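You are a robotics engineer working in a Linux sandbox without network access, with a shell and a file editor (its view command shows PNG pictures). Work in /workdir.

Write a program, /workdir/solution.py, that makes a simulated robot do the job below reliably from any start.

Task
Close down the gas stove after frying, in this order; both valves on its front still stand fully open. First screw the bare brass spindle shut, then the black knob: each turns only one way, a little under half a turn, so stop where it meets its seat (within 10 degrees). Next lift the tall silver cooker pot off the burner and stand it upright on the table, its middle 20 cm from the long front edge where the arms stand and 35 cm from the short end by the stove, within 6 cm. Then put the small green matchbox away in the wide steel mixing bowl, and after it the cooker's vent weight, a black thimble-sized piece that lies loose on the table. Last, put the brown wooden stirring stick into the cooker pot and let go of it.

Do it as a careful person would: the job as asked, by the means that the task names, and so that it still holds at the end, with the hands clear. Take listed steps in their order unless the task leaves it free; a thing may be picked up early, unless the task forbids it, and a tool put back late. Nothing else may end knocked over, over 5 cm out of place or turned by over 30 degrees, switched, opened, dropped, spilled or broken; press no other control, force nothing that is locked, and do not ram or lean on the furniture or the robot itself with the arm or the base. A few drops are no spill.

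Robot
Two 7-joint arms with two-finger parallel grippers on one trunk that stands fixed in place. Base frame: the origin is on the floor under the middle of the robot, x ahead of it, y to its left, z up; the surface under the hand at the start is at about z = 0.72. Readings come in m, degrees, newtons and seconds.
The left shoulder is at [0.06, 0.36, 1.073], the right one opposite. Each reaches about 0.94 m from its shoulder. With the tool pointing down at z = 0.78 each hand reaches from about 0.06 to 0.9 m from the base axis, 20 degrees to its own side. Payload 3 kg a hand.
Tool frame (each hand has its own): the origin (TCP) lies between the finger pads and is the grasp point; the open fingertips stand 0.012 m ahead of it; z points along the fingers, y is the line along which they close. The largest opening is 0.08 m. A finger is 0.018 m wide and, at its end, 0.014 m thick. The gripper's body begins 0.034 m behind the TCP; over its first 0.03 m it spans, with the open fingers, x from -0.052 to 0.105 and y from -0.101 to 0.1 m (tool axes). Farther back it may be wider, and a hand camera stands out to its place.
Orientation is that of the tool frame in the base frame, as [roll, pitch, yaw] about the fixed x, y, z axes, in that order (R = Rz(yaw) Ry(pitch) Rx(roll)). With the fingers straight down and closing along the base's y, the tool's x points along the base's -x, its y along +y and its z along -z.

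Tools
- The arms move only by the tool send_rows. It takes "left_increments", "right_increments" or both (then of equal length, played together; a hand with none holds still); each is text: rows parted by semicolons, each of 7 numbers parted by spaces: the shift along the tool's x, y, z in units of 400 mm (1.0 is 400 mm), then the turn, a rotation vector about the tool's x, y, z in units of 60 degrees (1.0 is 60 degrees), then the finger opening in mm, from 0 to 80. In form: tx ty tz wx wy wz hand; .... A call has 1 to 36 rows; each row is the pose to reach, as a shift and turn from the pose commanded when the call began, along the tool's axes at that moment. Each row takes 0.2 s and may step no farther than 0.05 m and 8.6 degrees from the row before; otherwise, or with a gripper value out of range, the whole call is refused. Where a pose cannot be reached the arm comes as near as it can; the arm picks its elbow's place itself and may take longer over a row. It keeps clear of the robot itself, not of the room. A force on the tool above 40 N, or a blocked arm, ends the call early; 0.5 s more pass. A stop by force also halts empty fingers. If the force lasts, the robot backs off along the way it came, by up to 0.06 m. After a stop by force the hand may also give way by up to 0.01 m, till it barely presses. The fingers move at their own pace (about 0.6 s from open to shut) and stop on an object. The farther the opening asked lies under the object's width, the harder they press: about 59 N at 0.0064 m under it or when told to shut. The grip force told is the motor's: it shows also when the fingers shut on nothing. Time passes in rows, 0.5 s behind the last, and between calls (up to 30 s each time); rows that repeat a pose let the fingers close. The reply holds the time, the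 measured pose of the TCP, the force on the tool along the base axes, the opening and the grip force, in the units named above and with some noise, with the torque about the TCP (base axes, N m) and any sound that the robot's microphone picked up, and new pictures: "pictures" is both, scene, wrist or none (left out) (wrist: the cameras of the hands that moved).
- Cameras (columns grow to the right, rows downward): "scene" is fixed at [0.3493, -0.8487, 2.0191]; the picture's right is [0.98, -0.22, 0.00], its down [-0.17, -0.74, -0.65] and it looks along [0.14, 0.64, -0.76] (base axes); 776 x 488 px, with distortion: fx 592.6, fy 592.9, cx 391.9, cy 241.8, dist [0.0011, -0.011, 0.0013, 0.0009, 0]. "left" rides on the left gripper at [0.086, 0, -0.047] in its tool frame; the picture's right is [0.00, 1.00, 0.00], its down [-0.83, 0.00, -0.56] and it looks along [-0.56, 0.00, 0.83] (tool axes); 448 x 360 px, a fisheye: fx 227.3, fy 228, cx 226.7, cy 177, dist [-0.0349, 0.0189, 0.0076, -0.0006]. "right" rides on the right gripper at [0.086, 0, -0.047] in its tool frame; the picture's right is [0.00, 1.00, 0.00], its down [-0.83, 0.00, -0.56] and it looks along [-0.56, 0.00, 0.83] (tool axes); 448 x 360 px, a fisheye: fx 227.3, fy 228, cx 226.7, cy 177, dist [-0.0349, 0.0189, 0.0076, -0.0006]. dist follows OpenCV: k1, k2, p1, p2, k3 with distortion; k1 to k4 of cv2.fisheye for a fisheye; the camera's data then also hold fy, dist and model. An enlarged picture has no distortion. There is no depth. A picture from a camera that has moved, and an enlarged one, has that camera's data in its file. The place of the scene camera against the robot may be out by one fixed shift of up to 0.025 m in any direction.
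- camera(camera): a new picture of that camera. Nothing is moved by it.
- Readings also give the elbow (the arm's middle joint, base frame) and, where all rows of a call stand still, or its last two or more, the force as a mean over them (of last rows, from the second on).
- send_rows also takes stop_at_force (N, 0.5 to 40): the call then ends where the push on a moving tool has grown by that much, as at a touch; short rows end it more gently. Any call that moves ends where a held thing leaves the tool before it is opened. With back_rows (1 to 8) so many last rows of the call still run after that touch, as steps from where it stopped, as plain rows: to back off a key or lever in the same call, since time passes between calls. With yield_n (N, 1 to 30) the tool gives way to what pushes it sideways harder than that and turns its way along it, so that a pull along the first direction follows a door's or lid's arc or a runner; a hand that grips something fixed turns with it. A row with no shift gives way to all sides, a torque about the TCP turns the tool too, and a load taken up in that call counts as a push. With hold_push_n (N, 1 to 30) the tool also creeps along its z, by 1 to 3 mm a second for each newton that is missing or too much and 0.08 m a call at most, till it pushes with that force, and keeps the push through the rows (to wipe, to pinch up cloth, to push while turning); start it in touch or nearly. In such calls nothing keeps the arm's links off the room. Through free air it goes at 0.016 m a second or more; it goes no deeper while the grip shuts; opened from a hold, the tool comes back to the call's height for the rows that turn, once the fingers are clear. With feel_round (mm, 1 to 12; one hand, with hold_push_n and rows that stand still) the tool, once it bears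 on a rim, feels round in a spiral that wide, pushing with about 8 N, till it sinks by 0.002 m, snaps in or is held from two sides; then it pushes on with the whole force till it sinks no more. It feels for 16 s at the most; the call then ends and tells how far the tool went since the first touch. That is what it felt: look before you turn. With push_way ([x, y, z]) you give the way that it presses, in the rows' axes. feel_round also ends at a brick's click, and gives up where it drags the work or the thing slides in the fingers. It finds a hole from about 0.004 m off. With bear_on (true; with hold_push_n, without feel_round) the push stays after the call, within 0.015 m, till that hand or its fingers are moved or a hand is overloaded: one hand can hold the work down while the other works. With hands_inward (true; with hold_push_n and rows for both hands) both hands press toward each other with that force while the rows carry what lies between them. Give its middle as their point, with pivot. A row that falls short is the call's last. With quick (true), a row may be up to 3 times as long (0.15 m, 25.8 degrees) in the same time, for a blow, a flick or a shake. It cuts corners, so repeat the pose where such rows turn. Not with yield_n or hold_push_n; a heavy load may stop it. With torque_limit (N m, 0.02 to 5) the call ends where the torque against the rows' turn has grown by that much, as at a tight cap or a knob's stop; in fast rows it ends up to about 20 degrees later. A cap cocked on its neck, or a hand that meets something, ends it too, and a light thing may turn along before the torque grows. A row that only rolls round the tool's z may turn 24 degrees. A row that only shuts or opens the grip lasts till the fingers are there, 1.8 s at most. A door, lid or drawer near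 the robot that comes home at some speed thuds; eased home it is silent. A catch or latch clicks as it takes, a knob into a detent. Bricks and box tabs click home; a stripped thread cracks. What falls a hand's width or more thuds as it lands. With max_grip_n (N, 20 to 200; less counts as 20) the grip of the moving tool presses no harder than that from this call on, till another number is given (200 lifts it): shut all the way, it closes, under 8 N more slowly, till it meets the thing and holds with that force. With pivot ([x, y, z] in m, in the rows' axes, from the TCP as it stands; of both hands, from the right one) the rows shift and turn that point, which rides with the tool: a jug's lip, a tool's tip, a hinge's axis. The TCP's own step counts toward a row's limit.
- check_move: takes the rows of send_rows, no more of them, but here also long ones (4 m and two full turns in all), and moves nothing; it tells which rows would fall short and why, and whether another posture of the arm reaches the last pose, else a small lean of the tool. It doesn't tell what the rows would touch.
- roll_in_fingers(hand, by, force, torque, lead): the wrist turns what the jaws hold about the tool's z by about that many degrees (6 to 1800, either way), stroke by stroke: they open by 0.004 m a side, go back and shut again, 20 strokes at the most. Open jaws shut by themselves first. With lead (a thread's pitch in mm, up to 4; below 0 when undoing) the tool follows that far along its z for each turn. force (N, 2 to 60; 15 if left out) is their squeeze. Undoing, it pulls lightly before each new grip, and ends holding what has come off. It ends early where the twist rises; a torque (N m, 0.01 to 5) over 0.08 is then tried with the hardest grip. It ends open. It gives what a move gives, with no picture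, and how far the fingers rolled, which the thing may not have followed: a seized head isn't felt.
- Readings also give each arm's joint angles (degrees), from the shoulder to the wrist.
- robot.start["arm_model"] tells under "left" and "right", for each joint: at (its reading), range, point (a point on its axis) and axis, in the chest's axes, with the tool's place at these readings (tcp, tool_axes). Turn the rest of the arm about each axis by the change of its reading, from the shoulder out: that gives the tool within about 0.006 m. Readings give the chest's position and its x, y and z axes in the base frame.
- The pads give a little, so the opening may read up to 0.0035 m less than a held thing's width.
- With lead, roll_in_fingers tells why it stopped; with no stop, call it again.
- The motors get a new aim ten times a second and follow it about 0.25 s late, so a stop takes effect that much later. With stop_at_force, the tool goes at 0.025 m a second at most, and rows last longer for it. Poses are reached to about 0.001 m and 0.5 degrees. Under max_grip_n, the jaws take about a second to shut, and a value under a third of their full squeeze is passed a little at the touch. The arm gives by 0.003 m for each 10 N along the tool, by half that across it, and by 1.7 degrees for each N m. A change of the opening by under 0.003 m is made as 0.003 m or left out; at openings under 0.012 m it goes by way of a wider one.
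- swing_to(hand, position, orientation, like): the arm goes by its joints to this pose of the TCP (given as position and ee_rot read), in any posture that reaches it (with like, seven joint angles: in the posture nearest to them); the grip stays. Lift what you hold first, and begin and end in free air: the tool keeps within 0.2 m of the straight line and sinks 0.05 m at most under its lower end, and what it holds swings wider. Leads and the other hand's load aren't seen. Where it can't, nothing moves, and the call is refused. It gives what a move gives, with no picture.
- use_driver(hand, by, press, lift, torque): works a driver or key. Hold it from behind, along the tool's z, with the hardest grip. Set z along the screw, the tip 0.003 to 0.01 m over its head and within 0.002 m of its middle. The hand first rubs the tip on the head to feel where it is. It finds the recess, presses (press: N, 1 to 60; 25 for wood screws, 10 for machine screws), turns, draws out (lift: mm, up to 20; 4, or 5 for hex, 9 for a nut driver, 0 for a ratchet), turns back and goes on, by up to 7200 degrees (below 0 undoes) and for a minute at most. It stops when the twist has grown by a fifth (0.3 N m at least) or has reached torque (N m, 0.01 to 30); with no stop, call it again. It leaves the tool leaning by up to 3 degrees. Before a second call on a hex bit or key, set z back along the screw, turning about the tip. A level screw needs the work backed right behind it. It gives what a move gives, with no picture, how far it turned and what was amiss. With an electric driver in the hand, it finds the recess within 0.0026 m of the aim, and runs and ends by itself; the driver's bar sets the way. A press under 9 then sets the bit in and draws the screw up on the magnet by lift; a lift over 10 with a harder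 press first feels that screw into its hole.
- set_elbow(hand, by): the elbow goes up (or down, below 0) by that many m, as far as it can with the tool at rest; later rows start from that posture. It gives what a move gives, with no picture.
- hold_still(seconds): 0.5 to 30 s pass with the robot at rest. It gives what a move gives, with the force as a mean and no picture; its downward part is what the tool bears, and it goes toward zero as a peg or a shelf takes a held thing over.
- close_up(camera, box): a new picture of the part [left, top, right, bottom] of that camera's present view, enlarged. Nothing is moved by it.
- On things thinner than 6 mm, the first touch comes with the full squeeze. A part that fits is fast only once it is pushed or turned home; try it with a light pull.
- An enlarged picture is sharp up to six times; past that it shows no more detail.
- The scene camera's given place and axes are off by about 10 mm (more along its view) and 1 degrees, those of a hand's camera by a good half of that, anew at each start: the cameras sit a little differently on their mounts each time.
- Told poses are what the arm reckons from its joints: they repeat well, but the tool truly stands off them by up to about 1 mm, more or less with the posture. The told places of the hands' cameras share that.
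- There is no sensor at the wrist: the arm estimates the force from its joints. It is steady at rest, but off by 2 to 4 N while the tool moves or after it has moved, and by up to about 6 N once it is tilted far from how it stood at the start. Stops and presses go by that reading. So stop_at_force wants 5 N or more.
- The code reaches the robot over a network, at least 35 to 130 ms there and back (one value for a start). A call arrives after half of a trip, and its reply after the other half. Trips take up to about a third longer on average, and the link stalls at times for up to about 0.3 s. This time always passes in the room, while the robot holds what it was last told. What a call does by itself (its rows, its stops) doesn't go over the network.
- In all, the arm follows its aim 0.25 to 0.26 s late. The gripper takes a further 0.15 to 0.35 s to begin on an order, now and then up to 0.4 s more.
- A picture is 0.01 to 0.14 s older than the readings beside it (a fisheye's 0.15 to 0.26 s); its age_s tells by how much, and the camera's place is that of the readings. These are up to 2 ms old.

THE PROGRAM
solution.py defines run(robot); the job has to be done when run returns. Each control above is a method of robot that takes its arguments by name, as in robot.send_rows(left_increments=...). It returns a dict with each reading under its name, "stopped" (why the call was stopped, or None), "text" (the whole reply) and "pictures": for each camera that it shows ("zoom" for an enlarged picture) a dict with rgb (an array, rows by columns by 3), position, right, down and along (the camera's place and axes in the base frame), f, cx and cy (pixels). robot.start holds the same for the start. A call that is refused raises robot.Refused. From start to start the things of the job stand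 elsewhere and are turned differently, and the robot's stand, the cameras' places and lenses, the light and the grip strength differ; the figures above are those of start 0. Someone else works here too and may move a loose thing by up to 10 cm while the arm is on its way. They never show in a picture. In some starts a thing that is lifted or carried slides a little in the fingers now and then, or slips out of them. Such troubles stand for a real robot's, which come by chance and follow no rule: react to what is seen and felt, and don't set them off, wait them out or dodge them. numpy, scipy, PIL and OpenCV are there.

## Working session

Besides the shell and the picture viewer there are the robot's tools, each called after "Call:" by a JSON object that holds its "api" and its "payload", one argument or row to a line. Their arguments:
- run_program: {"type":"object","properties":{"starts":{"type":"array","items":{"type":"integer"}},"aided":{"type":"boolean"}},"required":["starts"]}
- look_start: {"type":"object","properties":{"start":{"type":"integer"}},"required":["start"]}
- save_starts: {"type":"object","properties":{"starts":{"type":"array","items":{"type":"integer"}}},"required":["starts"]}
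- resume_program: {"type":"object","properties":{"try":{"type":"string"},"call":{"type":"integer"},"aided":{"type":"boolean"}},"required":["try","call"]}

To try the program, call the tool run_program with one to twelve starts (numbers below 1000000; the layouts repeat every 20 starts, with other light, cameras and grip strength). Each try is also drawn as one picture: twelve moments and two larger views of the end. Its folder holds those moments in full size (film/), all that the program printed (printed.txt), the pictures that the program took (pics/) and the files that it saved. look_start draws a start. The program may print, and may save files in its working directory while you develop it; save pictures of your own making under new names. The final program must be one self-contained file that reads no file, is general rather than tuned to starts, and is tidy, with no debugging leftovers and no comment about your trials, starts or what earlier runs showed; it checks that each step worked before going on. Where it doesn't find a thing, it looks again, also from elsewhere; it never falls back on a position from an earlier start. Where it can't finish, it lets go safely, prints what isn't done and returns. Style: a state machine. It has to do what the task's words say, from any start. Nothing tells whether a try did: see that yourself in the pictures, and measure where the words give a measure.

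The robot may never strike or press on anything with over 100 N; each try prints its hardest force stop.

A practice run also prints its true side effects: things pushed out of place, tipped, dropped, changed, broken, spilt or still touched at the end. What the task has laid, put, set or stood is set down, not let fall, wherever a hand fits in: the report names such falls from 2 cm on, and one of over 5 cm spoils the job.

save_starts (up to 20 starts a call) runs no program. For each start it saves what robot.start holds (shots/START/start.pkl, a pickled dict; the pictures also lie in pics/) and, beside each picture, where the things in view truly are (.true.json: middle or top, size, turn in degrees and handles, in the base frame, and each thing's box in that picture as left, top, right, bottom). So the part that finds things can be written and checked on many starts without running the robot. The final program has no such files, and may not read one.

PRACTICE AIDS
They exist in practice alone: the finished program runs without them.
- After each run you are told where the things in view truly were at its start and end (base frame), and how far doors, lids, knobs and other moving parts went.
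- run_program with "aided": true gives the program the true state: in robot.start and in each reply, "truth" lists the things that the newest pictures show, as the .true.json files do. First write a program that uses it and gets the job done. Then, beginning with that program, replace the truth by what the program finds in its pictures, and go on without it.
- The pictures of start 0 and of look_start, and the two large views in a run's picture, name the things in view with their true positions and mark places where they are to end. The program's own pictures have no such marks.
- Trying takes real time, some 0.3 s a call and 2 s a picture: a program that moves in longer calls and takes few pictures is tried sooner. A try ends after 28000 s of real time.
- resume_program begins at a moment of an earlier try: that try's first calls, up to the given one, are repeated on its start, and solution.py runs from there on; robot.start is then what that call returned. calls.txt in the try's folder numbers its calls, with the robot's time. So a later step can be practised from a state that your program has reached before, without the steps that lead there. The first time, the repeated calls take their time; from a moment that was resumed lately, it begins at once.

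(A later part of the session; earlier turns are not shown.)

```bash
cd /workdir && cat src/e_job.py
```

```text
# ---------------------------------------------------------------- the job

STEPS = {"spindle": "shut the brass spindle", "knob": "shut the black knob", "pot": "stand the pot on the table",
         "matchbox": "put the matchbox in the bowl", "weight": "put the vent weight in the bowl",
         "stick": "put the stick in the pot"}
GRIP_FORCES = {"matchbox": 20, "weight": 30, "stick": 30}
FINDERS = {"pot": find_pot, "bowl": find_bowl, "matchbox": find_matchbox, "stick": find_stick}
TRIES = 6


class Job:
    """The state machine: each state is a method that returns the name of the next one."""

    def __init__(self, robot):
        self.robot = robot
        self.left, self.right = self.arms = Arm(robot, "left"), Arm(robot, "right")
        self.kitchen = Kitchen()
        self.done = set()
        self.slot = None
        self.spindle_turned = 0.0
        self.last_strokes = 0
        self.looks = 0

    def run(self):
        state, setbacks = "calibrate", Counter()
        while state != "end":
            try:
                log('STATE', state)  # dev
                state = getattr(self, state)()
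            except (Setback, self.robot.Refused) as trouble:
                print(f"{state}: {trouble}")
                log("SETBACK", state, trouble)  # dev
                setbacks[state] += 1
                self.back_off()
                if setbacks[state] >= TRIES:
                    self.let_go()
                    break
        for step, words in STEPS.items():
            if step not in self.done:
                print("not done:", words)

    # -- the states

    def calibrate(self):
        """Learn how the hand cameras sit, from pictures of the fingers."""
        for arm in (self.right, self.left):
            self.park(arm)
            arm.open(WIDEST)
            position, axes = arm.pose
            view = arm.look()
            mount = fit_mount({finger: arm.enlarge(view, position + axes @ [0.003, finger * 0.05, 0], least=110)
                               for finger in (-1, 1)})
            if mount is None:
                arm.move(position, turn(Z, 15) @ axes)
                raise Setback(f"the {arm.side} fingers do not show clearly")
            arm.mount = mount
        return "survey"

    def survey(self):
        """Find the table's edges, the valves, the loose things and what else stands about."""
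        kitchen, wide, front = self.kitchen, [], []
        shift = self.next_shift()
        for arm in (self.right, self.left):
            self.use(arm)
            wide.append(arm.look_from(np.array([0.36, 0.22 * arm.sign, 1.22]) + shift, downward(0, 20)))
            front.append(arm.look_from(np.array([0.42, 0.12 * arm.sign, 1.12]) + shift, downward(0, -5)))
        kitchen.corner = find_table_corner(wide)
        pairs = find_valves(front)
        if kitchen.corner is None or not pairs:
            raise Setback("the table's corner or the valves are not seen")
        kitchen.valves = dict(zip(("spindle", "knob"), pairs[0]))
        kitchen.stove_front = np.mean(pairs[0], axis=0)[0] - 0.022
        log('corner', kitchen.corner, kitchen.valves)  # dev
        views = wide + front + self.search(SIZES.keys() | {"bowl"}, whole=True)
        kitchen.map_clutter(views)
        __import__('pickle').dump({**kitchen.__dict__, 'things': {k: tuple(v) for k, v in kitchen.things.items()}, 'vacated': 0, 'sights': [(e, p.points[:1, :1], p.grain, b) for e, p, b in kitchen.sights]}, open('kitchen.pkl', 'wb'))  # dev
        return "spindle"

    def spindle(self):
        """Turn the spindle in short strokes until its slot shows that it has met the seat."""
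        arm = self.use(self.left)
        arm.open(0.024)
        tip = self.measure_valve(arm, "spindle", find_slot, SPINDLE_LENGTH).point
        hold, upright = tip - PANEL_OUT * 0.003, facing_panel(0, 40, 0)
        first = turn(PANEL_OUT, 10) @ upright
        arm.travel(hold + PANEL_OUT * 0.03, first)
        idle = 0
        self.read_slot(arm, tip)
        while idle < (1 if self.spindle_turned > VALVE_TRAVEL - 6 else 3):
            stroke = np.clip(VALVE_TRAVEL + 8 - self.spindle_turned, 14, 40)
            if arm.feel_to(hold, force=10) > 0.004:
                raise Setback("the fingers do not get round the spindle")
            arm.shut()
            if arm.opening < 0.003:
                raise Setback("the fingers missed the spindle")
            arm.follow([(hold, turn(PANEL_OUT, -stroke * part) @ first) for part in np.linspace(0.125, 1, 8)])
            arm.open(0.024)
            arm.move(hold + PANEL_OUT * 0.03, first, step=0.015)
            idle = idle + 1 if self.read_slot(arm, tip) < 4 else 0
            log('spindle', stroke, self.spindle_turned)  # dev
        if self.spindle_turned < VALVE_TRAVEL - 15:
            raise Setback("the spindle does not turn any further")
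        self.kitchen.valves["spindle"] = tip - PANEL_OUT * SPINDLE_LENGTH
        self.done.add("spindle")
        return "knob"

    def knob(self):
        """Push the knob's fin round until it bears on the seat and its pointer stands up."""
        arm = self.use(self.right)
        arm.shut()
        for _ in range(5):
            mark = self.measure_valve(arm, "knob", find_pointer, FIN_TOP)
            angle = wrap(mark.angle - VALVE_TRAVEL / 2, 180) + VALVE_TRAVEL / 2
            pivot = mark.point - PANEL_OUT * FIN_TOP - dial(angle) * POINTER_RADIUS
            log('knob', angle, pivot)  # dev
            if abs(angle) < 5:
                self.kitchen.valves["knob"] = pivot
                self.done.add("knob")
                return "make_room"
            self.push_knob(arm, pivot, angle)
        raise Setback("the knob is not shut yet")

    def make_room(self):
        """Lay aside what is in the pot's way, or what the pot would hem in."""
        kitchen = self.kitchen
        self.search({"bowl", "stick"})
        spot, room = pot_spot(kitchen, ("stick", "weight"))
        if room < 0.003:
            raise Setback("there is no room for the pot")
        for name in ("stick", "weight"):
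            later = {**kitchen.things, "pot": Thing(spot, 0.0)}
            thing = kitchen.things[name]
            ways = grasps(kitchen, self.arms, name, thing, things=later)
            blocks = side_gap(name, thing, spot) < POT_RADIUS + 0.02
            hemmed = apart(thing.centre, spot) < 0.3 and (not ways or ways[0][0] > 1.5)
            log('room', name, blocks, hemmed, ways and ways[0][0])  # dev
            if self.holder(name) or blocks or hemmed:
                arm = self.holder(name) or self.take(name, anywhere=True)
                self.lay_aside(arm, later, [arm])
        return "pot"

    def pot(self):
        """Carry the pot by its rim to its place, and set it down by feel."""
        arm = self.use(self.left)
        if not arm.holds:
            self.take_pot(arm)
        spot, _ = pot_spot(self.kitchen, ())
        axes = arm.aim[1]
        goal = spot - axes @ arm.load.points[0]
        arm.move(at_height(goal, max(arm.aim[0][2], goal[2] + 0.04)), step=0.02)
        arm.move(goal + Z * 0.03, step=0.015)
        arm.feel_to(goal + Z * 0.006, force=12)
        while arm.force[2] < -3.5 and arm.holds:
            if arm.aim[0][2] < goal[2] - 0.02:
                raise Setback("the pot does not come down on the table")
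            arm.follow([(arm.aim[0] - Z * 0.0012, axes)], rest=1)
            log('pot down', arm.aim[0][2] - goal[2], arm.force)  # dev
        if not arm.holds:
            raise Setback("the pot has left the fingers")
        arm.open(0.05)
        arm.move(goal + Z * 0.14, step=0.02)
        pot = self.look_at_pot(arm, spot)
        if pot is None or apart(pot.centre, spot) > 0.015:
            raise Setback("the pot does not stand at its place")
        self.done.add("pot")
        return "matchbox"

    def matchbox(self):
        self.put_in_bowl("matchbox")
        return "weight"

    def weight(self):
        self.put_in_bowl("weight")
        return "stick"

    def stick(self):
        """Stand the stick's far end on the pot's floor before letting go of the near one."""
        arm = self.holder("stick") or self.take("stick")
        self.lower_into(arm, "pot", places_in_pot)
        return "review"

    def review(self):
        for arm in self.arms:
            self.park(arm)
        return "end"

    # -- looking

    def next_shift(self):
        """A change of the viewpoint, another one each time."""
        self.looks += 1
        return level(self.looks * 137) * 0.04 * (self.looks > 1)

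    def search(self, names, whole=False):
        """Look over the table from several places until all these things are found; returns the views."""
        kitchen, missing, views = self.kitchen, set(names), []
        x = kitchen.stove_front - 0.05
        tours = {self.left: [(0.36, 0.22, 20), (x, kitchen.corner[1] - 0.1, 8), (x, kitchen.corner[1] - 0.35, 8)],
                 self.right: [(0.36, -0.25, 20), (x, kitchen.corner[1] - 0.55, 8), (x, kitchen.corner[1] - 0.8, 8)]}
        shift = self.next_shift()
        for arm in self.arms:
            for x, y, pitch in tours[arm]:
                if not missing and not whole:
                    return views
                if arm.holds:
                    continue
                views.append(self.use(arm).look_from(np.array([x, y, 1.2]) + shift, downward(0, pitch)))
                middle = np.array([kitchen.corner[0] + 0.22, y, TABLE_Z])
                for name in sorted(missing):
                    if self.spot(arm, views[-1], name, middle, (0.27, 0.42)):
                        missing.remove(name)
        if missing:
            raise Setback(f"not found: {', '.join(sorted(missing))}")
        return views

    def spot(self, arm, view, name, near, reach):
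        """Look for a thing in a view, and note where it is; returns it, or None."""
        kitchen = self.kitchen
        if name == "weight":
            spots = [point for point, _ in dark_spots(view, near, reach) if kitchen.may_lie(name, point)]
            found = (weight for point in spots[:6] for weight in self.weights_at(arm, view, point))
        else:
            found = FINDERS[name](view, near, reach)
        thing = next((thing for thing in found if kitchen.may_lie(name, thing.centre)), None)
        log('spot', arm.side, name, thing and (thing.centre, round(thing.heading)), {'weight': getattr(find_weight, 'score', 0), 'bowl': getattr(find_rim, 'score', 0), 'pot': getattr(find_rim, 'score', 0)}.get(name, ''))  # dev
        if thing is not None:
            kitchen.things[name] = thing
        return thing

    def weights_at(self, arm, view, point, reach=0.015):
        return find_weight(arm.enlarge(view, point + block(*[(-reach - 0.01, reach + 0.01)] * 3, 1)), point, reach)

    def lies_in(self, arm, view, name, vessel):
        """Whether a view from above shows a thing inside a vessel."""
        centre = self.kitchen.things[vessel].centre
        if name == "stick":
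            found = [bar for bar, length in brown_bars(view, centre - Z * 0.08, 0.12) if length > 0.08]
        elif name == "matchbox":
            found = find_matchbox(view, centre, 0.05)
        else:
            found = self.weights_at(arm, view, at_height(centre, BOWL_FLOOR), 0.045)
        found = [thing for thing in found if apart(thing.centre, centre) < VESSELS[vessel].floor]
        log('lies_in', name, [(t.centre - centre, round(t.heading)) for t in found])  # dev
        if found and name == "matchbox":
            self.kitchen.box_in_bowl = found[0]
        return bool(found)

    def measure_valve(self, arm, name, finder, height):
        """The mark on a valve, seen from two sides."""
        foot, origins, marks = self.kitchen.valves[name], [], []
        near, shift = foot + PANEL_OUT * (height - 0.008), self.next_shift() / 3
        for side in (1, -1):
            place = foot + turn(Y, 8) @ PANEL_OUT * 0.21 + Y * 0.06 * side * arm.sign + shift
            view = arm.enlarge(arm.look_from(place, facing_panel(0, 38, 0)), near + block(*[(-0.02, 0.02)] * 3, 1))
            origins.append(view.position)
            marks.append(finder(view, near, 0.025))
        if None in marks:
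            raise Setback(f"the {name} is not seen")
        point, miss = triangulate(origins, [mark.point - origin for mark, origin in zip(marks, origins)])
        log('valve', name, point, miss, [mark.angle for mark in marks])  # dev
        if miss > 0.002 or abs((point - foot) @ PANEL_OUT - height) > 0.025:
            raise Setback(f"the two views of the {name} disagree")
        return Mark(point, marks[0].angle + wrap(marks[1].angle - marks[0].angle, 180) / 2)

    def read_slot(self, arm, tip):
        """How far the spindle has turned since its slot was last read."""
        view = arm.look()
        mark = find_slot(arm.enlarge(view, tip), tip, 0.006)
        if mark is None:
            raise Setback("the spindle's slot is not seen")
        moved = 0.0 if self.slot is None else wrap(self.slot - mark.angle - 45, 180) + 45
        self.slot = mark.angle
        self.spindle_turned += moved
        return moved

    def look_at_pot(self, arm, near):
        """The pot, seen from over its near side; it stands on the burner or on the table."""
        view = arm.look_from(near + [-0.17, 0, 0.24], downward(0, 0))
        pot = next(iter(find_pot(view, near, 0.14)), None)
        log('pot', pot, find_rim.score)  # dev
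        if pot is not None:
            self.kitchen.things["pot"] = pot
        return pot

    # -- handling

    def park(self, arm):
        place = np.array([0.24, 0.66 * arm.sign, 1.18])
        if apart(arm.aim[0], place) > 0.01:
            arm.travel(place, DOWN, step=0.045)

    def use(self, arm):
        """Get the other arm out of this one's way."""
        self.park(self.right if arm is self.left else self.left)
        return arm

    def holder(self, name):
        return next((arm for arm in self.arms if arm.holds == name), None)

    def push_knob(self, arm, pivot, angle):
        """One stroke on the knob's fin; the arm's give tells how hard the knob resists."""
        stroke, end = (0, 53) if angle > 75 else (1, 0)
        position, axes = push_pose(pivot, stroke, angle, lead=-0.005)
        arm.travel(position - axes[:, 2] * 0.06, axes)
        arm.move(position - axes[:, 2] * 0.025)
        if arm.feel_to(position, force=10) > 0.004:
            raise Setback("the fingers do not get behind the knob's fin")
        most = min(0.012 + 0.002 * self.last_strokes, 0.018)
        self.last_strokes += stroke
        lead, aimed, idle = 0.005, angle, 0
        for _ in range(16):
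            start, aimed = min(angle, aimed), max(angle - 15, end)
            if arm.follow([push_pose(pivot, stroke, part, lead) for part in np.linspace(start, aimed, 4)[1:]], step=0.004):
                break
            before = angle
            angle = min(np.arange(aimed - 20, aimed + 45),
                        key=lambda part: abs((arm.pose[0] - push_pose(pivot, stroke, part)[0]) @ dial(part + 90)))
            give = (arm.pose[0] - arm.aim[0]) @ dial(angle + 90)
            idle = idle + 1 if before - angle < 2 else 0
            log('  push', aimed, angle, round(give * 1000, 1), round(np.linalg.norm(arm.force)), 'lead', lead, 'oab', np.array([PANEL_OUT, dial(angle), dial(angle + 90)]) @ (arm.pose[0] - arm.aim[0]) * 1000, np.array([PANEL_OUT, dial(angle), dial(angle + 90)]) @ arm.force)  # dev
            if idle >= (1 if angle < -3 else 4) or stroke == 0 and angle < end + 5:
                break
            lead = np.clip(give + 0.002 * (aimed == 0), 0.003, most)
        position, axes = push_pose(pivot, stroke, angle, lead=-0.004)
        arm.follow([(position, axes), (position - axes[:, 2] * 0.06, axes)], step=0.01)

    def take_pot(self, arm):
        """Grip the pot's rim on the near side and lift it clear."""
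        kitchen = self.kitchen
        near = at_height(kitchen.valves["spindle"] + X * 0.15, TABLE_Z + BURNER_HEIGHT + POT_HEIGHT)
        pot = self.look_at_pot(arm, kitchen.things["pot"].centre if "pot" in kitchen.things else near)
        if pot is None:
            kitchen.things.pop("pot", None)
            raise Setback("the pot is not seen")
        axes = downward(-90)
        hold = pot.centre - X * (POT_MOUTH + 0.002) - Z * 0.024
        arm.travel(hold + Z * 0.06, axes, jaws=50)
        if arm.feel_to(hold, force=10) > 0.004:
            raise Setback("the fingers do not get over the pot's rim")
        arm.shut()
        arm.load = Load("pot", np.array([axes.T @ (pot.centre - hold)]), 0.004)
        if not arm.holds:
            raise Setback("the fingers missed the pot's rim")
        arm.move(hold + Z * 0.06, step=0.006, within=0.008)
        log('pot up', arm.force, arm.opening)  # dev

    def take(self, name, anywhere=False, arms=None):
        """Pick a small thing up from the table, having seen it again from just above; returns the arm."""
        kitchen, grasp = self.kitchen, None

        def hover(grasp):
            return lookout(thing.centre, grasp.axes, 0.27) if name == "stick" else (grasp.position + Z * 0.14, grasp.axes)

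        def way_of(grasp):
            return grasp.arm.way_to(*hover(grasp)) + [(grasp.position + Z * lift, grasp.axes) for lift in (0.14, 0)]

        for _ in range(5):
            thing = kitchen.things[name]
            ways = grasps(kitchen, arms or self.arms, name, thing, anywhere)
            if ways:
                self.use(ways[0][1].arm)
            grasp = first_reached(lambda grasp: grasp.arm, ways, way_of)
            if grasp is None:
                self.search({name, "bowl"})
                raise Setback(f"no hand gets at the {name}")
            log('grasp', name, grasp.arm.side, grasp.position, [(round(c, 2), g.arm.side[0], g is grasp) for c, g in ways[:3]], round(heading(-grasp.axes[:, 0])), round(math.degrees(math.asin(grasp.axes[2, 0]))))  # dev
            arm = self.use(grasp.arm)
            arm.travel(*hover(grasp), jaws=grasp.opening * 1000)
            seen = self.spot(arm, arm.look(), name, thing.centre, 0.12)
            if seen is None:
                self.search({name})
            elif apart(seen.centre, thing.centre) < 0.012 and abs(wrap(seen.heading - thing.heading, 180)) < 8:
                break
        else:
            raise Setback(f"the {name} is not seen from close by")
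        swing = turn(Z, wrap(seen.heading - thing.heading, 180))
        position, axes = seen.centre + swing @ (grasp.position - thing.centre), swing @ grasp.axes
        arm.move(position + Z * 0.14, axes)
        if arm.feel_to(position + Z * 0.045, force=12) > 0.005:
            raise Setback(f"something is in the way above the {name}")
        arm.look()  # dev
        short = arm.feel_to(position, force=9)
        log('down', short, arm.force)  # dev
        if short > 0.005:
            raise Setback(f"the fingers do not get down to the {name}")
        if name == "stick":
            arm.touch_down()
        arm.shut(GRIP_FORCES[name])
        position, axes = arm.pose
        arm.load = Load(name, (thing_points(name, seen) - position) @ axes, grasp.width)
        log('shut', arm.opening, grasp.width, arm.force)  # dev
        if abs(arm.opening - grasp.width) > 0.007:
            arm.open(grasp.opening)
            raise Setback(f"the fingers missed the {name}")
        arm.move(arm.aim[0] + Z * 0.04, step=0.008)
        arm.look()  # dev
        return arm

    def round_pot(self, start, end):
        """Points that lead round the pot, so that nothing can fall into it on the way."""
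        pot = self.kitchen.things.get("pot")
        line = np.linspace(start, end, 30)
        if pot is None or radius_from(pot.centre, line).min() > POT_RADIUS + 0.02:
            return []
        first, last = (heading(point - pot.centre) for point in (start, end))
        return [pot.centre + level(angle) * (POT_RADIUS + 0.04) for angle in np.linspace(first, last, 6)[1:-1]]

    def lower_into(self, arm, vessel, places):
        """Bring the held thing over a vessel, see that again, lower the thing into it, let go and look."""
        kitchen, name = self.kitchen, arm.holds
        height, over, near = (0.24, 0.2, 0.13) if vessel == "pot" else (0.18, 0.1, 0.05)

        def hover(pose, higher=0.0):
            return lookout(kitchen.things[vessel].centre, downward(heading(pose[1][:, 1]) - 90), height + higher)

        def way_of(pose):
            return arm.way_to(*hover(pose)) + [(pose[0] + Z * over, pose[1]), pose]

        for _ in range(4):
            known = kitchen.things[vessel]
            ranked = places(kitchen, arm)
            pose = first_reached(lambda pose: arm, ranked, way_of)
            if pose is None:
                raise Setback(f"the {arm.side} hand does not get into the {vessel}")
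            position, axes = pose
            log('place', name, position, [round(c, 2) for c, p in ranked if p is pose], round(heading(-axes[:, 0])), round(math.degrees(math.asin(axes[2, 0]))))  # dev
            arm.travel(*hover(pose), self.round_pot(arm.aim[0], position) if vessel == "bowl" else (), step=0.025, within=0.008)
            seen = self.spot(arm, arm.look(), vessel, known.centre, 0.12)
            if seen is None:
                arm.follow([hover(pose, 0.14)])
                if not self.spot(arm, arm.look(), vessel, known.centre, 0.2):
                    raise Setback(f"the {vessel} is not seen")
            elif apart(seen.centre, known.centre) < 0.012:
                break
        else:
            raise Setback(f"the {vessel} does not stay where it is")
        position = position + seen.centre - known.centre
        arm.move(position + Z * over, axes, step=0.02)
        arm.move(position + Z * near, step=0.02)
        short = arm.feel_to(position, force=9)
        log('lowered', short, arm.force, arm.opening)  # dev
        if not arm.holds or short > 0.015:
            raise Setback(f"the {name} does not go down into the {vessel}")
        arm.open(arm.opening + RELEASE)
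        arm.follow([(position + Z * over, axes), hover(pose)], step=0.015)
        if not self.lies_in(arm, arm.look(), name, vessel):
            log('NOT SEEN IN', name)  # dev
            print(f"the {name} is not seen in the {vessel}")
        del kitchen.things[name]
        self.done.add(name)

    def put_in_bowl(self, name):
        arm = self.holder(name) or self.take(name, arms=[self.left] if name == "matchbox" else None)
        self.lower_into(arm, "bowl", places_in_bowl)

    def lay_aside(self, arm, things, reachers):
        """Lay the held thing on a free part of the table."""
        kitchen, name = self.kitchen, arm.holds
        pose = first_reached(lambda pose: arm, free_places(kitchen, arm, things, reachers), lambda pose: arm.way_to(*pose))
        if pose is None:
            raise Setback(f"there is no free place for the {name}")
        position, axes = pose
        log('aside', name, position, round(heading(-axes[:, 0])))  # dev
        arm.travel(position + Z * 0.03, axes, step=0.025)
        arm.feel_to(position, force=9)
        if not arm.holds:
            raise Setback(f"the {name} has left the fingers")
        kitchen.things[name], _, _ = outline(position + arm.load.points @ axes.T)
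        arm.open(arm.opening + RELEASE)
        arm.move(position + Z * 0.2, step=0.025)
        if not self.spot(arm, arm.look(), name, kitchen.things[name].centre, 0.12):
            self.search({name})

    # -- when something has gone wrong

    def back_off(self):
        """Free the hands from whatever they touch and raise them; a load stays in its hand."""
        for arm in self.arms:
            position, axes = arm.pose
            arm.aim = position, axes
            if position[2] > 1.1:
                continue
            if not arm.holds and arm.jaws == 0 and arm.opening > 0.002:
                arm.open(arm.opening + 0.016)
            away = Z if arm.holds else -axes[:, 2]
            arm.follow([(position + away * 0.04, axes), (position + away * 0.04 + Z * 0.05, axes)], step=0.01)

    def let_go(self):
        """Set down whatever a hand still holds, and get the hands clear."""
        for arm in self.arms:
            try:
                if arm.holds in SIZES:
                    self.lay_aside(arm, self.kitchen.things, [arm])
                self.park(arm)
            except (Setback, self.robot.Refused) as trouble:
                print(trouble)


def run(robot):
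    Job(robot).run()
```

```bash
cd /workdir && cat src/b1_calib.py src/b2_valves.py src/b3_things.py
```

```text
# ---------------------------------------------------------------- edges

def edge_pixels(view, points, aside, reach, signed=True):
    """Where the picture has its strongest edge near each point of a model.

    The search runs up to reach pixels along the way from points to aside; a
    signed search wants it to get brighter that way. Returns the pixels, the
    ways searched and the strengths.
    """
    pixels = view.project(points)
    ways = view.project(aside) - pixels
    along = np.gradient(pixels, axis=0)
    along /= np.linalg.norm(along, axis=1, keepdims=True)
    ways -= along * np.sum(ways * along, axis=1, keepdims=True)
    ways /= np.linalg.norm(ways, axis=1, keepdims=True)
    steps = np.arange(-reach, reach + 0.1, 0.25)
    lines = pixels[:, None] + ways[:, None] * steps[:, None]
    profile = sum(view.brightness(lines + along[:, None] * shift) for shift in (-1.5, 0, 1.5)) / 3
    slope = gaussian_filter1d(profile, 4.0, axis=1, order=1, mode="nearest") * 4
    slope = slope if signed else np.abs(slope)
    return pixels + ways * steps[slope.argmax(axis=1), None], ways, slope.max(axis=1)


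# The two borders between a finger's black pad and its white shank, in the tool
# frame, with y counted from the pad's face.
PAD_BORDERS = np.array([[[0.0081, 0.0107, -0.0050], [0.0079, 0.0107, 0.0080]],
                        [[0.0070, 0.0076, -0.0058], [-0.0070, 0.0080, -0.0055]]])
TOWARD_WHITE = np.array([[0.0, 0.0015, 0.0], [0.0, 0.0012, -0.0010]])
MOUNT_SPREAD = np.array([0.005] * 3 + [0.008] * 3)


def pad_borders(finger):
    """Points along the borders of one wide open finger, and with each the step onto the white."""
    for (start, end), step in zip(PAD_BORDERS, TOWARD_WHITE):
        mirror = np.array([1, finger, 1])
        yield (np.linspace(start, end, 16) + Y * WIDEST / 2) * mirror, step * mirror


def fit_mount(views):
    """How a hand camera really sits, or None.

    views holds an enlarged picture of each wide open finger, by its side.
    """
    borders = [(view, points, step) for finger, view in views.items() for points, step in pad_borders(finger)]

    def mounted(mount):
        for view in views.values():
            view.place(CAMERA_AT, CAMERA_AXES, mount)

    def misses(mount, found):
        mounted(mount)
        return np.concatenate([np.sum((view.project(points) - pixels) * ways, axis=1)
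                               for (view, points, _), (pixels, ways, _) in zip(borders, found)])

    mounted(np.zeros(6))
    span = np.arange(-0.018, 0.0181, 0.001)
    shifts = np.stack(np.meshgrid(span, span, span), -1).reshape(-1, 3)
    contrast = np.zeros(len(shifts))
    for view, points, step in borders:
        seen = points[::5] - shifts[:, None] @ CAMERA_AXES.T
        white, black = (view.brightness(view.project(seen + side * step)) + 10 for side in (1, -1))
        contrast += np.clip(np.log(white / black), -0.5, 0.8).mean(axis=1)
    near = cv2.blur(contrast.reshape((len(span),) * 3), (3, 3)).ravel()
    mount = np.concatenate([shifts[(contrast + near).argmax()], np.zeros(3)])
    for reach in (24, 8, 4):
        mounted(mount)
        found = [edge_pixels(view, points, points + step, reach) for view, points, step in borders]
        mount = least_squares(lambda m: np.concatenate([misses(m, found), 0.5 * m / MOUNT_SPREAD]),
                              mount, loss="soft_l1", f_scale=0.5, x_scale=0.001).x
    return mount if np.mean(np.abs(misses(mount, found)) < 1.5) > 0.8 else None


# ---------------------------------------------------------------- the valves

PANEL_OUT = turn(Y, 32) @ -X             # the stove's front leans back; the valves stand square to it
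PANEL_UP = np.cross(Y, PANEL_OUT)
VALVE_HEIGHT = 0.068                     # of their feet over the table
SPINDLE_LENGTH, SPINDLE_RADIUS, SLOT_WIDTH = 0.022, 0.0035, 0.0018
FIN_TOP, FIN_REACH, FIN_HALF_WIDTH = 0.028, 0.018, 0.005
POINTER_RADIUS, POINTER_LENGTH, POINTER_WIDTH = 0.011, 0.011, 0.0023

Mark = namedtuple("Mark", "point angle")


def dial(angle):
    """A direction on the panel: 0 is up, and a valve shuts toward smaller angles."""
    return turn(PANEL_OUT, angle) @ PANEL_UP


def facing_panel(side, up, roll):
    """A tool that points at the panel, camera below, leaning aside and up and rolled."""
    across = turn(PANEL_OUT, roll) @ Y
    lean = Rotation.from_rotvec(side * PANEL_UP + up * Y, degrees=True).as_matrix()
    return lean @ np.stack([np.cross(across, -PANEL_OUT), across, -PANEL_OUT], 1)


def find_mark(view, near, reach, tint, inside, size):
    """The place and the angle (to a half turn) of a pattern that lies parallel to the panel.

    tint maps colours to what stands out in the pattern; inside(along, across)
    gives the depth of a point in the pattern, and size is half its extent.
    """
    grain = 0.00015
    span, own = (np.arange(-round(half / grain), round(half / grain) + 1) * grain for half in (reach + size, size))
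    patch = tint(view.sample(near + span[:, None, None] * PANEL_UP + span[:, None] * Y).astype(np.float32))
    up, aside = np.meshgrid(own, own, indexing="ij")

    def match(angle):
        cos, sin = math.cos(math.radians(angle)), math.sin(math.radians(angle))
        depth = inside(up * cos + aside * sin, aside * cos - up * sin)
        pattern = np.clip(depth / (2 * grain) + 0.5, 0, 1).astype(np.float32)
        scores = cv2.matchTemplate(patch, pattern, cv2.TM_CCOEFF_NORMED, mask=(depth > -0.002).astype(np.uint8))
        scores = np.where(np.abs(scores) <= 1, scores, 0)
        return scores.max(), angle, np.unravel_index(scores.argmax(), scores.shape)

    _, angle, _ = max(match(angle) for angle in range(0, 180, 10))
    score, angle, (row, column) = max(match(angle + change) for change in range(-6, 7))
    if score < 0.7:
        return None
    return Mark(near + (span[row] + own[-1]) * PANEL_UP + (span[column] + own[-1]) * Y, angle)


def find_slot(view, near, reach):
    """The slotted end of the brass spindle."""
    return find_mark(view, near, reach, lambda rgb: rgb[..., 1] - rgb[..., 2],
                     lambda along, across: np.minimum(SPINDLE_RADIUS - np.hypot(along, across),
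                                                      np.abs(across) - SLOT_WIDTH / 2), 0.0056)


def find_pointer(view, near, reach):
    """The white line on the knob's fin."""
    return find_mark(view, near, reach, lambda rgb: rgb.mean(axis=-1),
                     lambda along, across: np.minimum(POINTER_LENGTH / 2 - np.abs(along),
                                                      POINTER_WIDTH / 2 - np.abs(across)), 0.008)


# ---------------------------------------------------------------- things seen from above

POT_HEIGHT, POT_MOUTH, POT_RADIUS, BURNER_HEIGHT = 0.135, 0.096, 0.11, 0.125
BOWL_HEIGHT, BOWL_RIM, BOWL_RADIUS, BOWL_FLOOR = 0.062, 0.071, 0.074, TABLE_Z + 0.004
BOX_SIZE = (0.05, 0.036, 0.015)
WEIGHT_SIZE = (0.019, 0.019, 0.018)
STICK_SIZE = (0.2, 0.024, 0.009)

Thing = namedtuple("Thing", "centre heading")     # the middle of its top, and the way its length runs


class Plan:
    """A view laid out on a level grid around a point: rows along x, columns along y."""

    def __init__(self, view, middle, reach, grain):
        along_x, along_y = (np.arange(-half, half, grain) for half in np.broadcast_to(reach, 2))
        self.points = middle + along_x[:, None, None] * X + along_y[:, None] * Y
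        self.grain = grain
        self.seen = view.shows(self.points)
        rgb = view.sample(self.points).astype(np.float32) + 4
        usual = np.median(rgb[self.seen], axis=0) if self.seen.any() else np.ones(3, np.float32)
        self.rgb = np.where(self.seen[..., None], rgb / usual, np.float32(1))
        self.light = np.log(self.rgb.mean(axis=-1))

    def smooth(self, image, width):
        return cv2.GaussianBlur(np.float32(image), (0, 0), width / self.grain)

    def peaks(self, score, least, spacing):
        """The points of the local maxima over least with their scores, best first."""
        tops = (score == maximum_filter(score, round(spacing / self.grain))) & (score > least) & self.seen
        return sorted(zip(self.points[tops], score[tops]), key=lambda peak: -peak[1])

    def around(self, image, radius, count=12):
        """The values on a circle round every point."""
        steps = [np.round(level(angle)[:2] * radius / self.grain).astype(int) for angle in np.arange(count) * 360 / count]
        return np.stack([np.roll(image, step, (0, 1)) for step in steps])

    def patches(self, mask, gap):
        """The points of each connected part of a mask, across gaps up to this wide."""
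        mask = mask & self.seen
        joined = cv2.dilate(mask.astype(np.uint8), np.ones((round(gap / self.grain) + 1,) * 2, np.uint8))
        count, labels = cv2.connectedComponents(joined)
        sizes = np.bincount(labels[mask], minlength=count)
        return [self.points[mask & (labels == label)] for label in np.argsort(-sizes)[:12] if sizes[label] > 8]


def first_edge(places, steps, least, window):
    """The first place with a step in brightness that is over least and the largest in its window."""
    edges = (steps == maximum_filter(steps, window)) & (steps > least)
    return places[edges][0] if edges.any() else None


def find_table_corner(views):
    """The corner where the table's front edge meets its short end, or None; the last view is near that end."""
    steps = []
    for view in views:
        plan = Plan(view, np.array([0.25, 0.7 * view.position[1], TABLE_Z]), (0.19, 0.28), 0.002)
        light = plan.smooth(plan.light, 0.002)
        steps.append(np.abs(np.median(light[6:] - light[:-6], axis=1)))
    front = first_edge(plan.points[3:-3, 0, 0][::-1], np.mean(steps, axis=0)[::-1], 0.1, 25)
    if front is None:
        return None
    plan = Plan(views[-1], np.array([front + 0.2, 0.45, TABLE_Z]), (0.19, 0.22), 0.002)
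    light = plan.smooth(plan.light, 0.002)
    steps = np.percentile(np.abs(light[:, 6:] - light[:, :-6]), 35, axis=0)
    end = first_edge(plan.points[0, 3:-3, 1], steps, max(0.08, 0.3 * steps.max()), 5)
    return None if end is None else np.array([front, end, TABLE_Z])


def find_valves(views):
    """Pairs of dark discs side by side on the stove's front, best first, the left one first."""
    middle = np.array([0.7, 0.1, TABLE_Z + VALVE_HEIGHT + 0.004])
    plans = [Plan(view, middle, (0.2, 0.45), 0.002) for view in views]
    darkness = sum(np.percentile(plan.around(plan.smooth(plan.light, 0.003), 0.038), 15, axis=0)
                   - plan.smooth(plan.light, 0.009) for plan in plans) / len(plans)
    discs = plans[0].peaks(darkness, 0.12, 0.05)[:8]
    pairs = [(min(one, other), left, right) for left, one in discs for right, other in discs
             if abs(left[0] - right[0]) < 0.02 and 0.3 < left[1] - right[1] < 0.43]
    return [(left, right) for _, left, right in sorted(pairs, key=lambda pair: -pair[0])]


def find_rim(view, near, reach, radius):
    """The level circles of this radius at the height of near, best first."""
    grain = max(0.001, np.max(reach) / 200)
    plan = Plan(view, near, np.add(reach, radius + 0.01), grain)
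    slope_x, slope_y = np.gradient(plan.smooth(plan.light, grain), grain)
    slope = (slope_x + 1j * slope_y) * cv2.erode(plan.seen.astype(np.uint8), np.ones((7, 7), np.uint8))
    edges = slope ** 2 / (np.abs(slope) ** 2 + 20.0 ** 2)
    span = np.arange(-round(radius / grain) - 5, round(radius / grain) + 6) * grain
    spoke = span[:, None] + 1j * span
    ring = np.exp(-0.5 * ((np.abs(spoke) - radius) / 0.0015) ** 2)
    kernel = ring / ring.sum() * np.exp(2j * np.angle(spoke))
    score = sum(cv2.filter2D(part(edges), -1, part(kernel), borderType=cv2.BORDER_CONSTANT)
                for part in (np.real, np.imag))
    find_rim.score = [round(float(s), 2) for p, s in plan.peaks(score, 0.1, 0.04)[:3]]  # dev
    return [Thing(point, 0.0) for point, _ in plan.peaks(score, 0.3, 0.02)]


def find_pot(view, near, reach):
    return find_rim(view, near, reach, POT_MOUTH)


def find_bowl(view, near, reach):
    return find_rim(view, at_height(near, TABLE_Z + BOWL_HEIGHT), reach, BOWL_RIM)


def outline(points):
    """The smallest rectangle round some points: as a Thing, and its length and width."""
    middle, (first, second), angle = cv2.minAreaRect(points[:, :2].astype(np.float32))
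    return Thing(at_height(middle, points[0, 2]), angle + 90 * (second > first)), max(first, second), min(first, second)


def find_matchbox(view, near, reach):
    """Whatever looks like the matchbox's green label."""
    plan = Plan(view, at_height(near, TABLE_Z + BOX_SIZE[2]), np.add(reach, 0.03), max(0.0005, np.max(reach) / 300))
    red, green, blue = cv2.split(plan.smooth(plan.rgb, plan.grain))
    boxes = map(outline, plan.patches((green > 1.2 * red) & (green > 1.02 * blue) & (green < 1.6 * blue), 0.004))
    return [box for box, length, width in boxes if 0.032 < length < 0.056 and 0.02 < width < 0.042]


def brown_bars(view, middle, reach):
    """Narrow brown things at the height of middle, with their lengths; their headings run to the wider end."""
    plan = Plan(view, middle, reach, max(0.001, np.max(reach) / 400))
    red, green, blue = cv2.split(plan.smooth(plan.rgb, plan.grain))
    for points in plan.patches((red > 1.3 * green) & (green > 1.1 * blue), 0.004):
        mean = points.mean(axis=0)
        way = np.linalg.svd(points - mean, full_matrices=False)[2][0]
        along, across = (points - mean) @ way, (points - mean) @ np.cross(Z, way)
        halfway = (along.max() + along.min()) / 2
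        if across.std() < 0.009:
            yield Thing(mean + way * halfway, heading(way if halfway < 0 else -way)), np.ptp(along)


def find_stick(view, near, reach):
    """Whatever has the stick's colour and length."""
    bars = brown_bars(view, at_height(near, TABLE_Z + 0.006), np.add(reach, 0.11))
    return [bar for bar, length in bars if abs(length - STICK_SIZE[0]) < 0.02]


def dark_spots(view, near, reach):
    """Points where something of the weight's size is darker than the table round it, best first."""
    plan = Plan(view, at_height(near, TABLE_Z + 0.01), np.add(reach, 0.03), max(0.001, np.max(reach) / 300))
    low, high = np.percentile(plan.around(plan.smooth(plan.light, 0.002), 0.021), (20, 60), axis=0)
    score = np.minimum(low, 0.2) - plan.smooth(plan.light, 0.005) - (high - low) - np.maximum(high - 0.3, 0)
    return plan.peaks(score, 0.08, 0.03)


def find_weight(view, near, reach):
    """Whatever looks like the standing vent weight in an enlarged picture: a dark ring round a black bore."""
    plan = Plan(view, at_height(near, TABLE_Z + WEIGHT_SIZE[2]), np.add(reach, 0.025), 0.0004)
    light, close = plan.smooth(plan.light, 0.0006), radius_from(near, plan.points) < reach
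    bore, ring, body, table = (np.percentile(plan.around(light, radius), share, axis=0)
                               for radius, share in ((0.0025, 70), (0.0058, 20), (0.0075, 60), (0.018, 50)))
    score = plan.smooth(np.where((body < table) & close, ring - bore, 0), 0.0006)
    find_weight.score = [round(float(s), 2) for p, s in plan.peaks(score, 0.2, 0.02)[:3]]  # dev
    return [Thing(point, 0.0) for point, _ in plan.peaks(score, 0.45, 0.02)]
```

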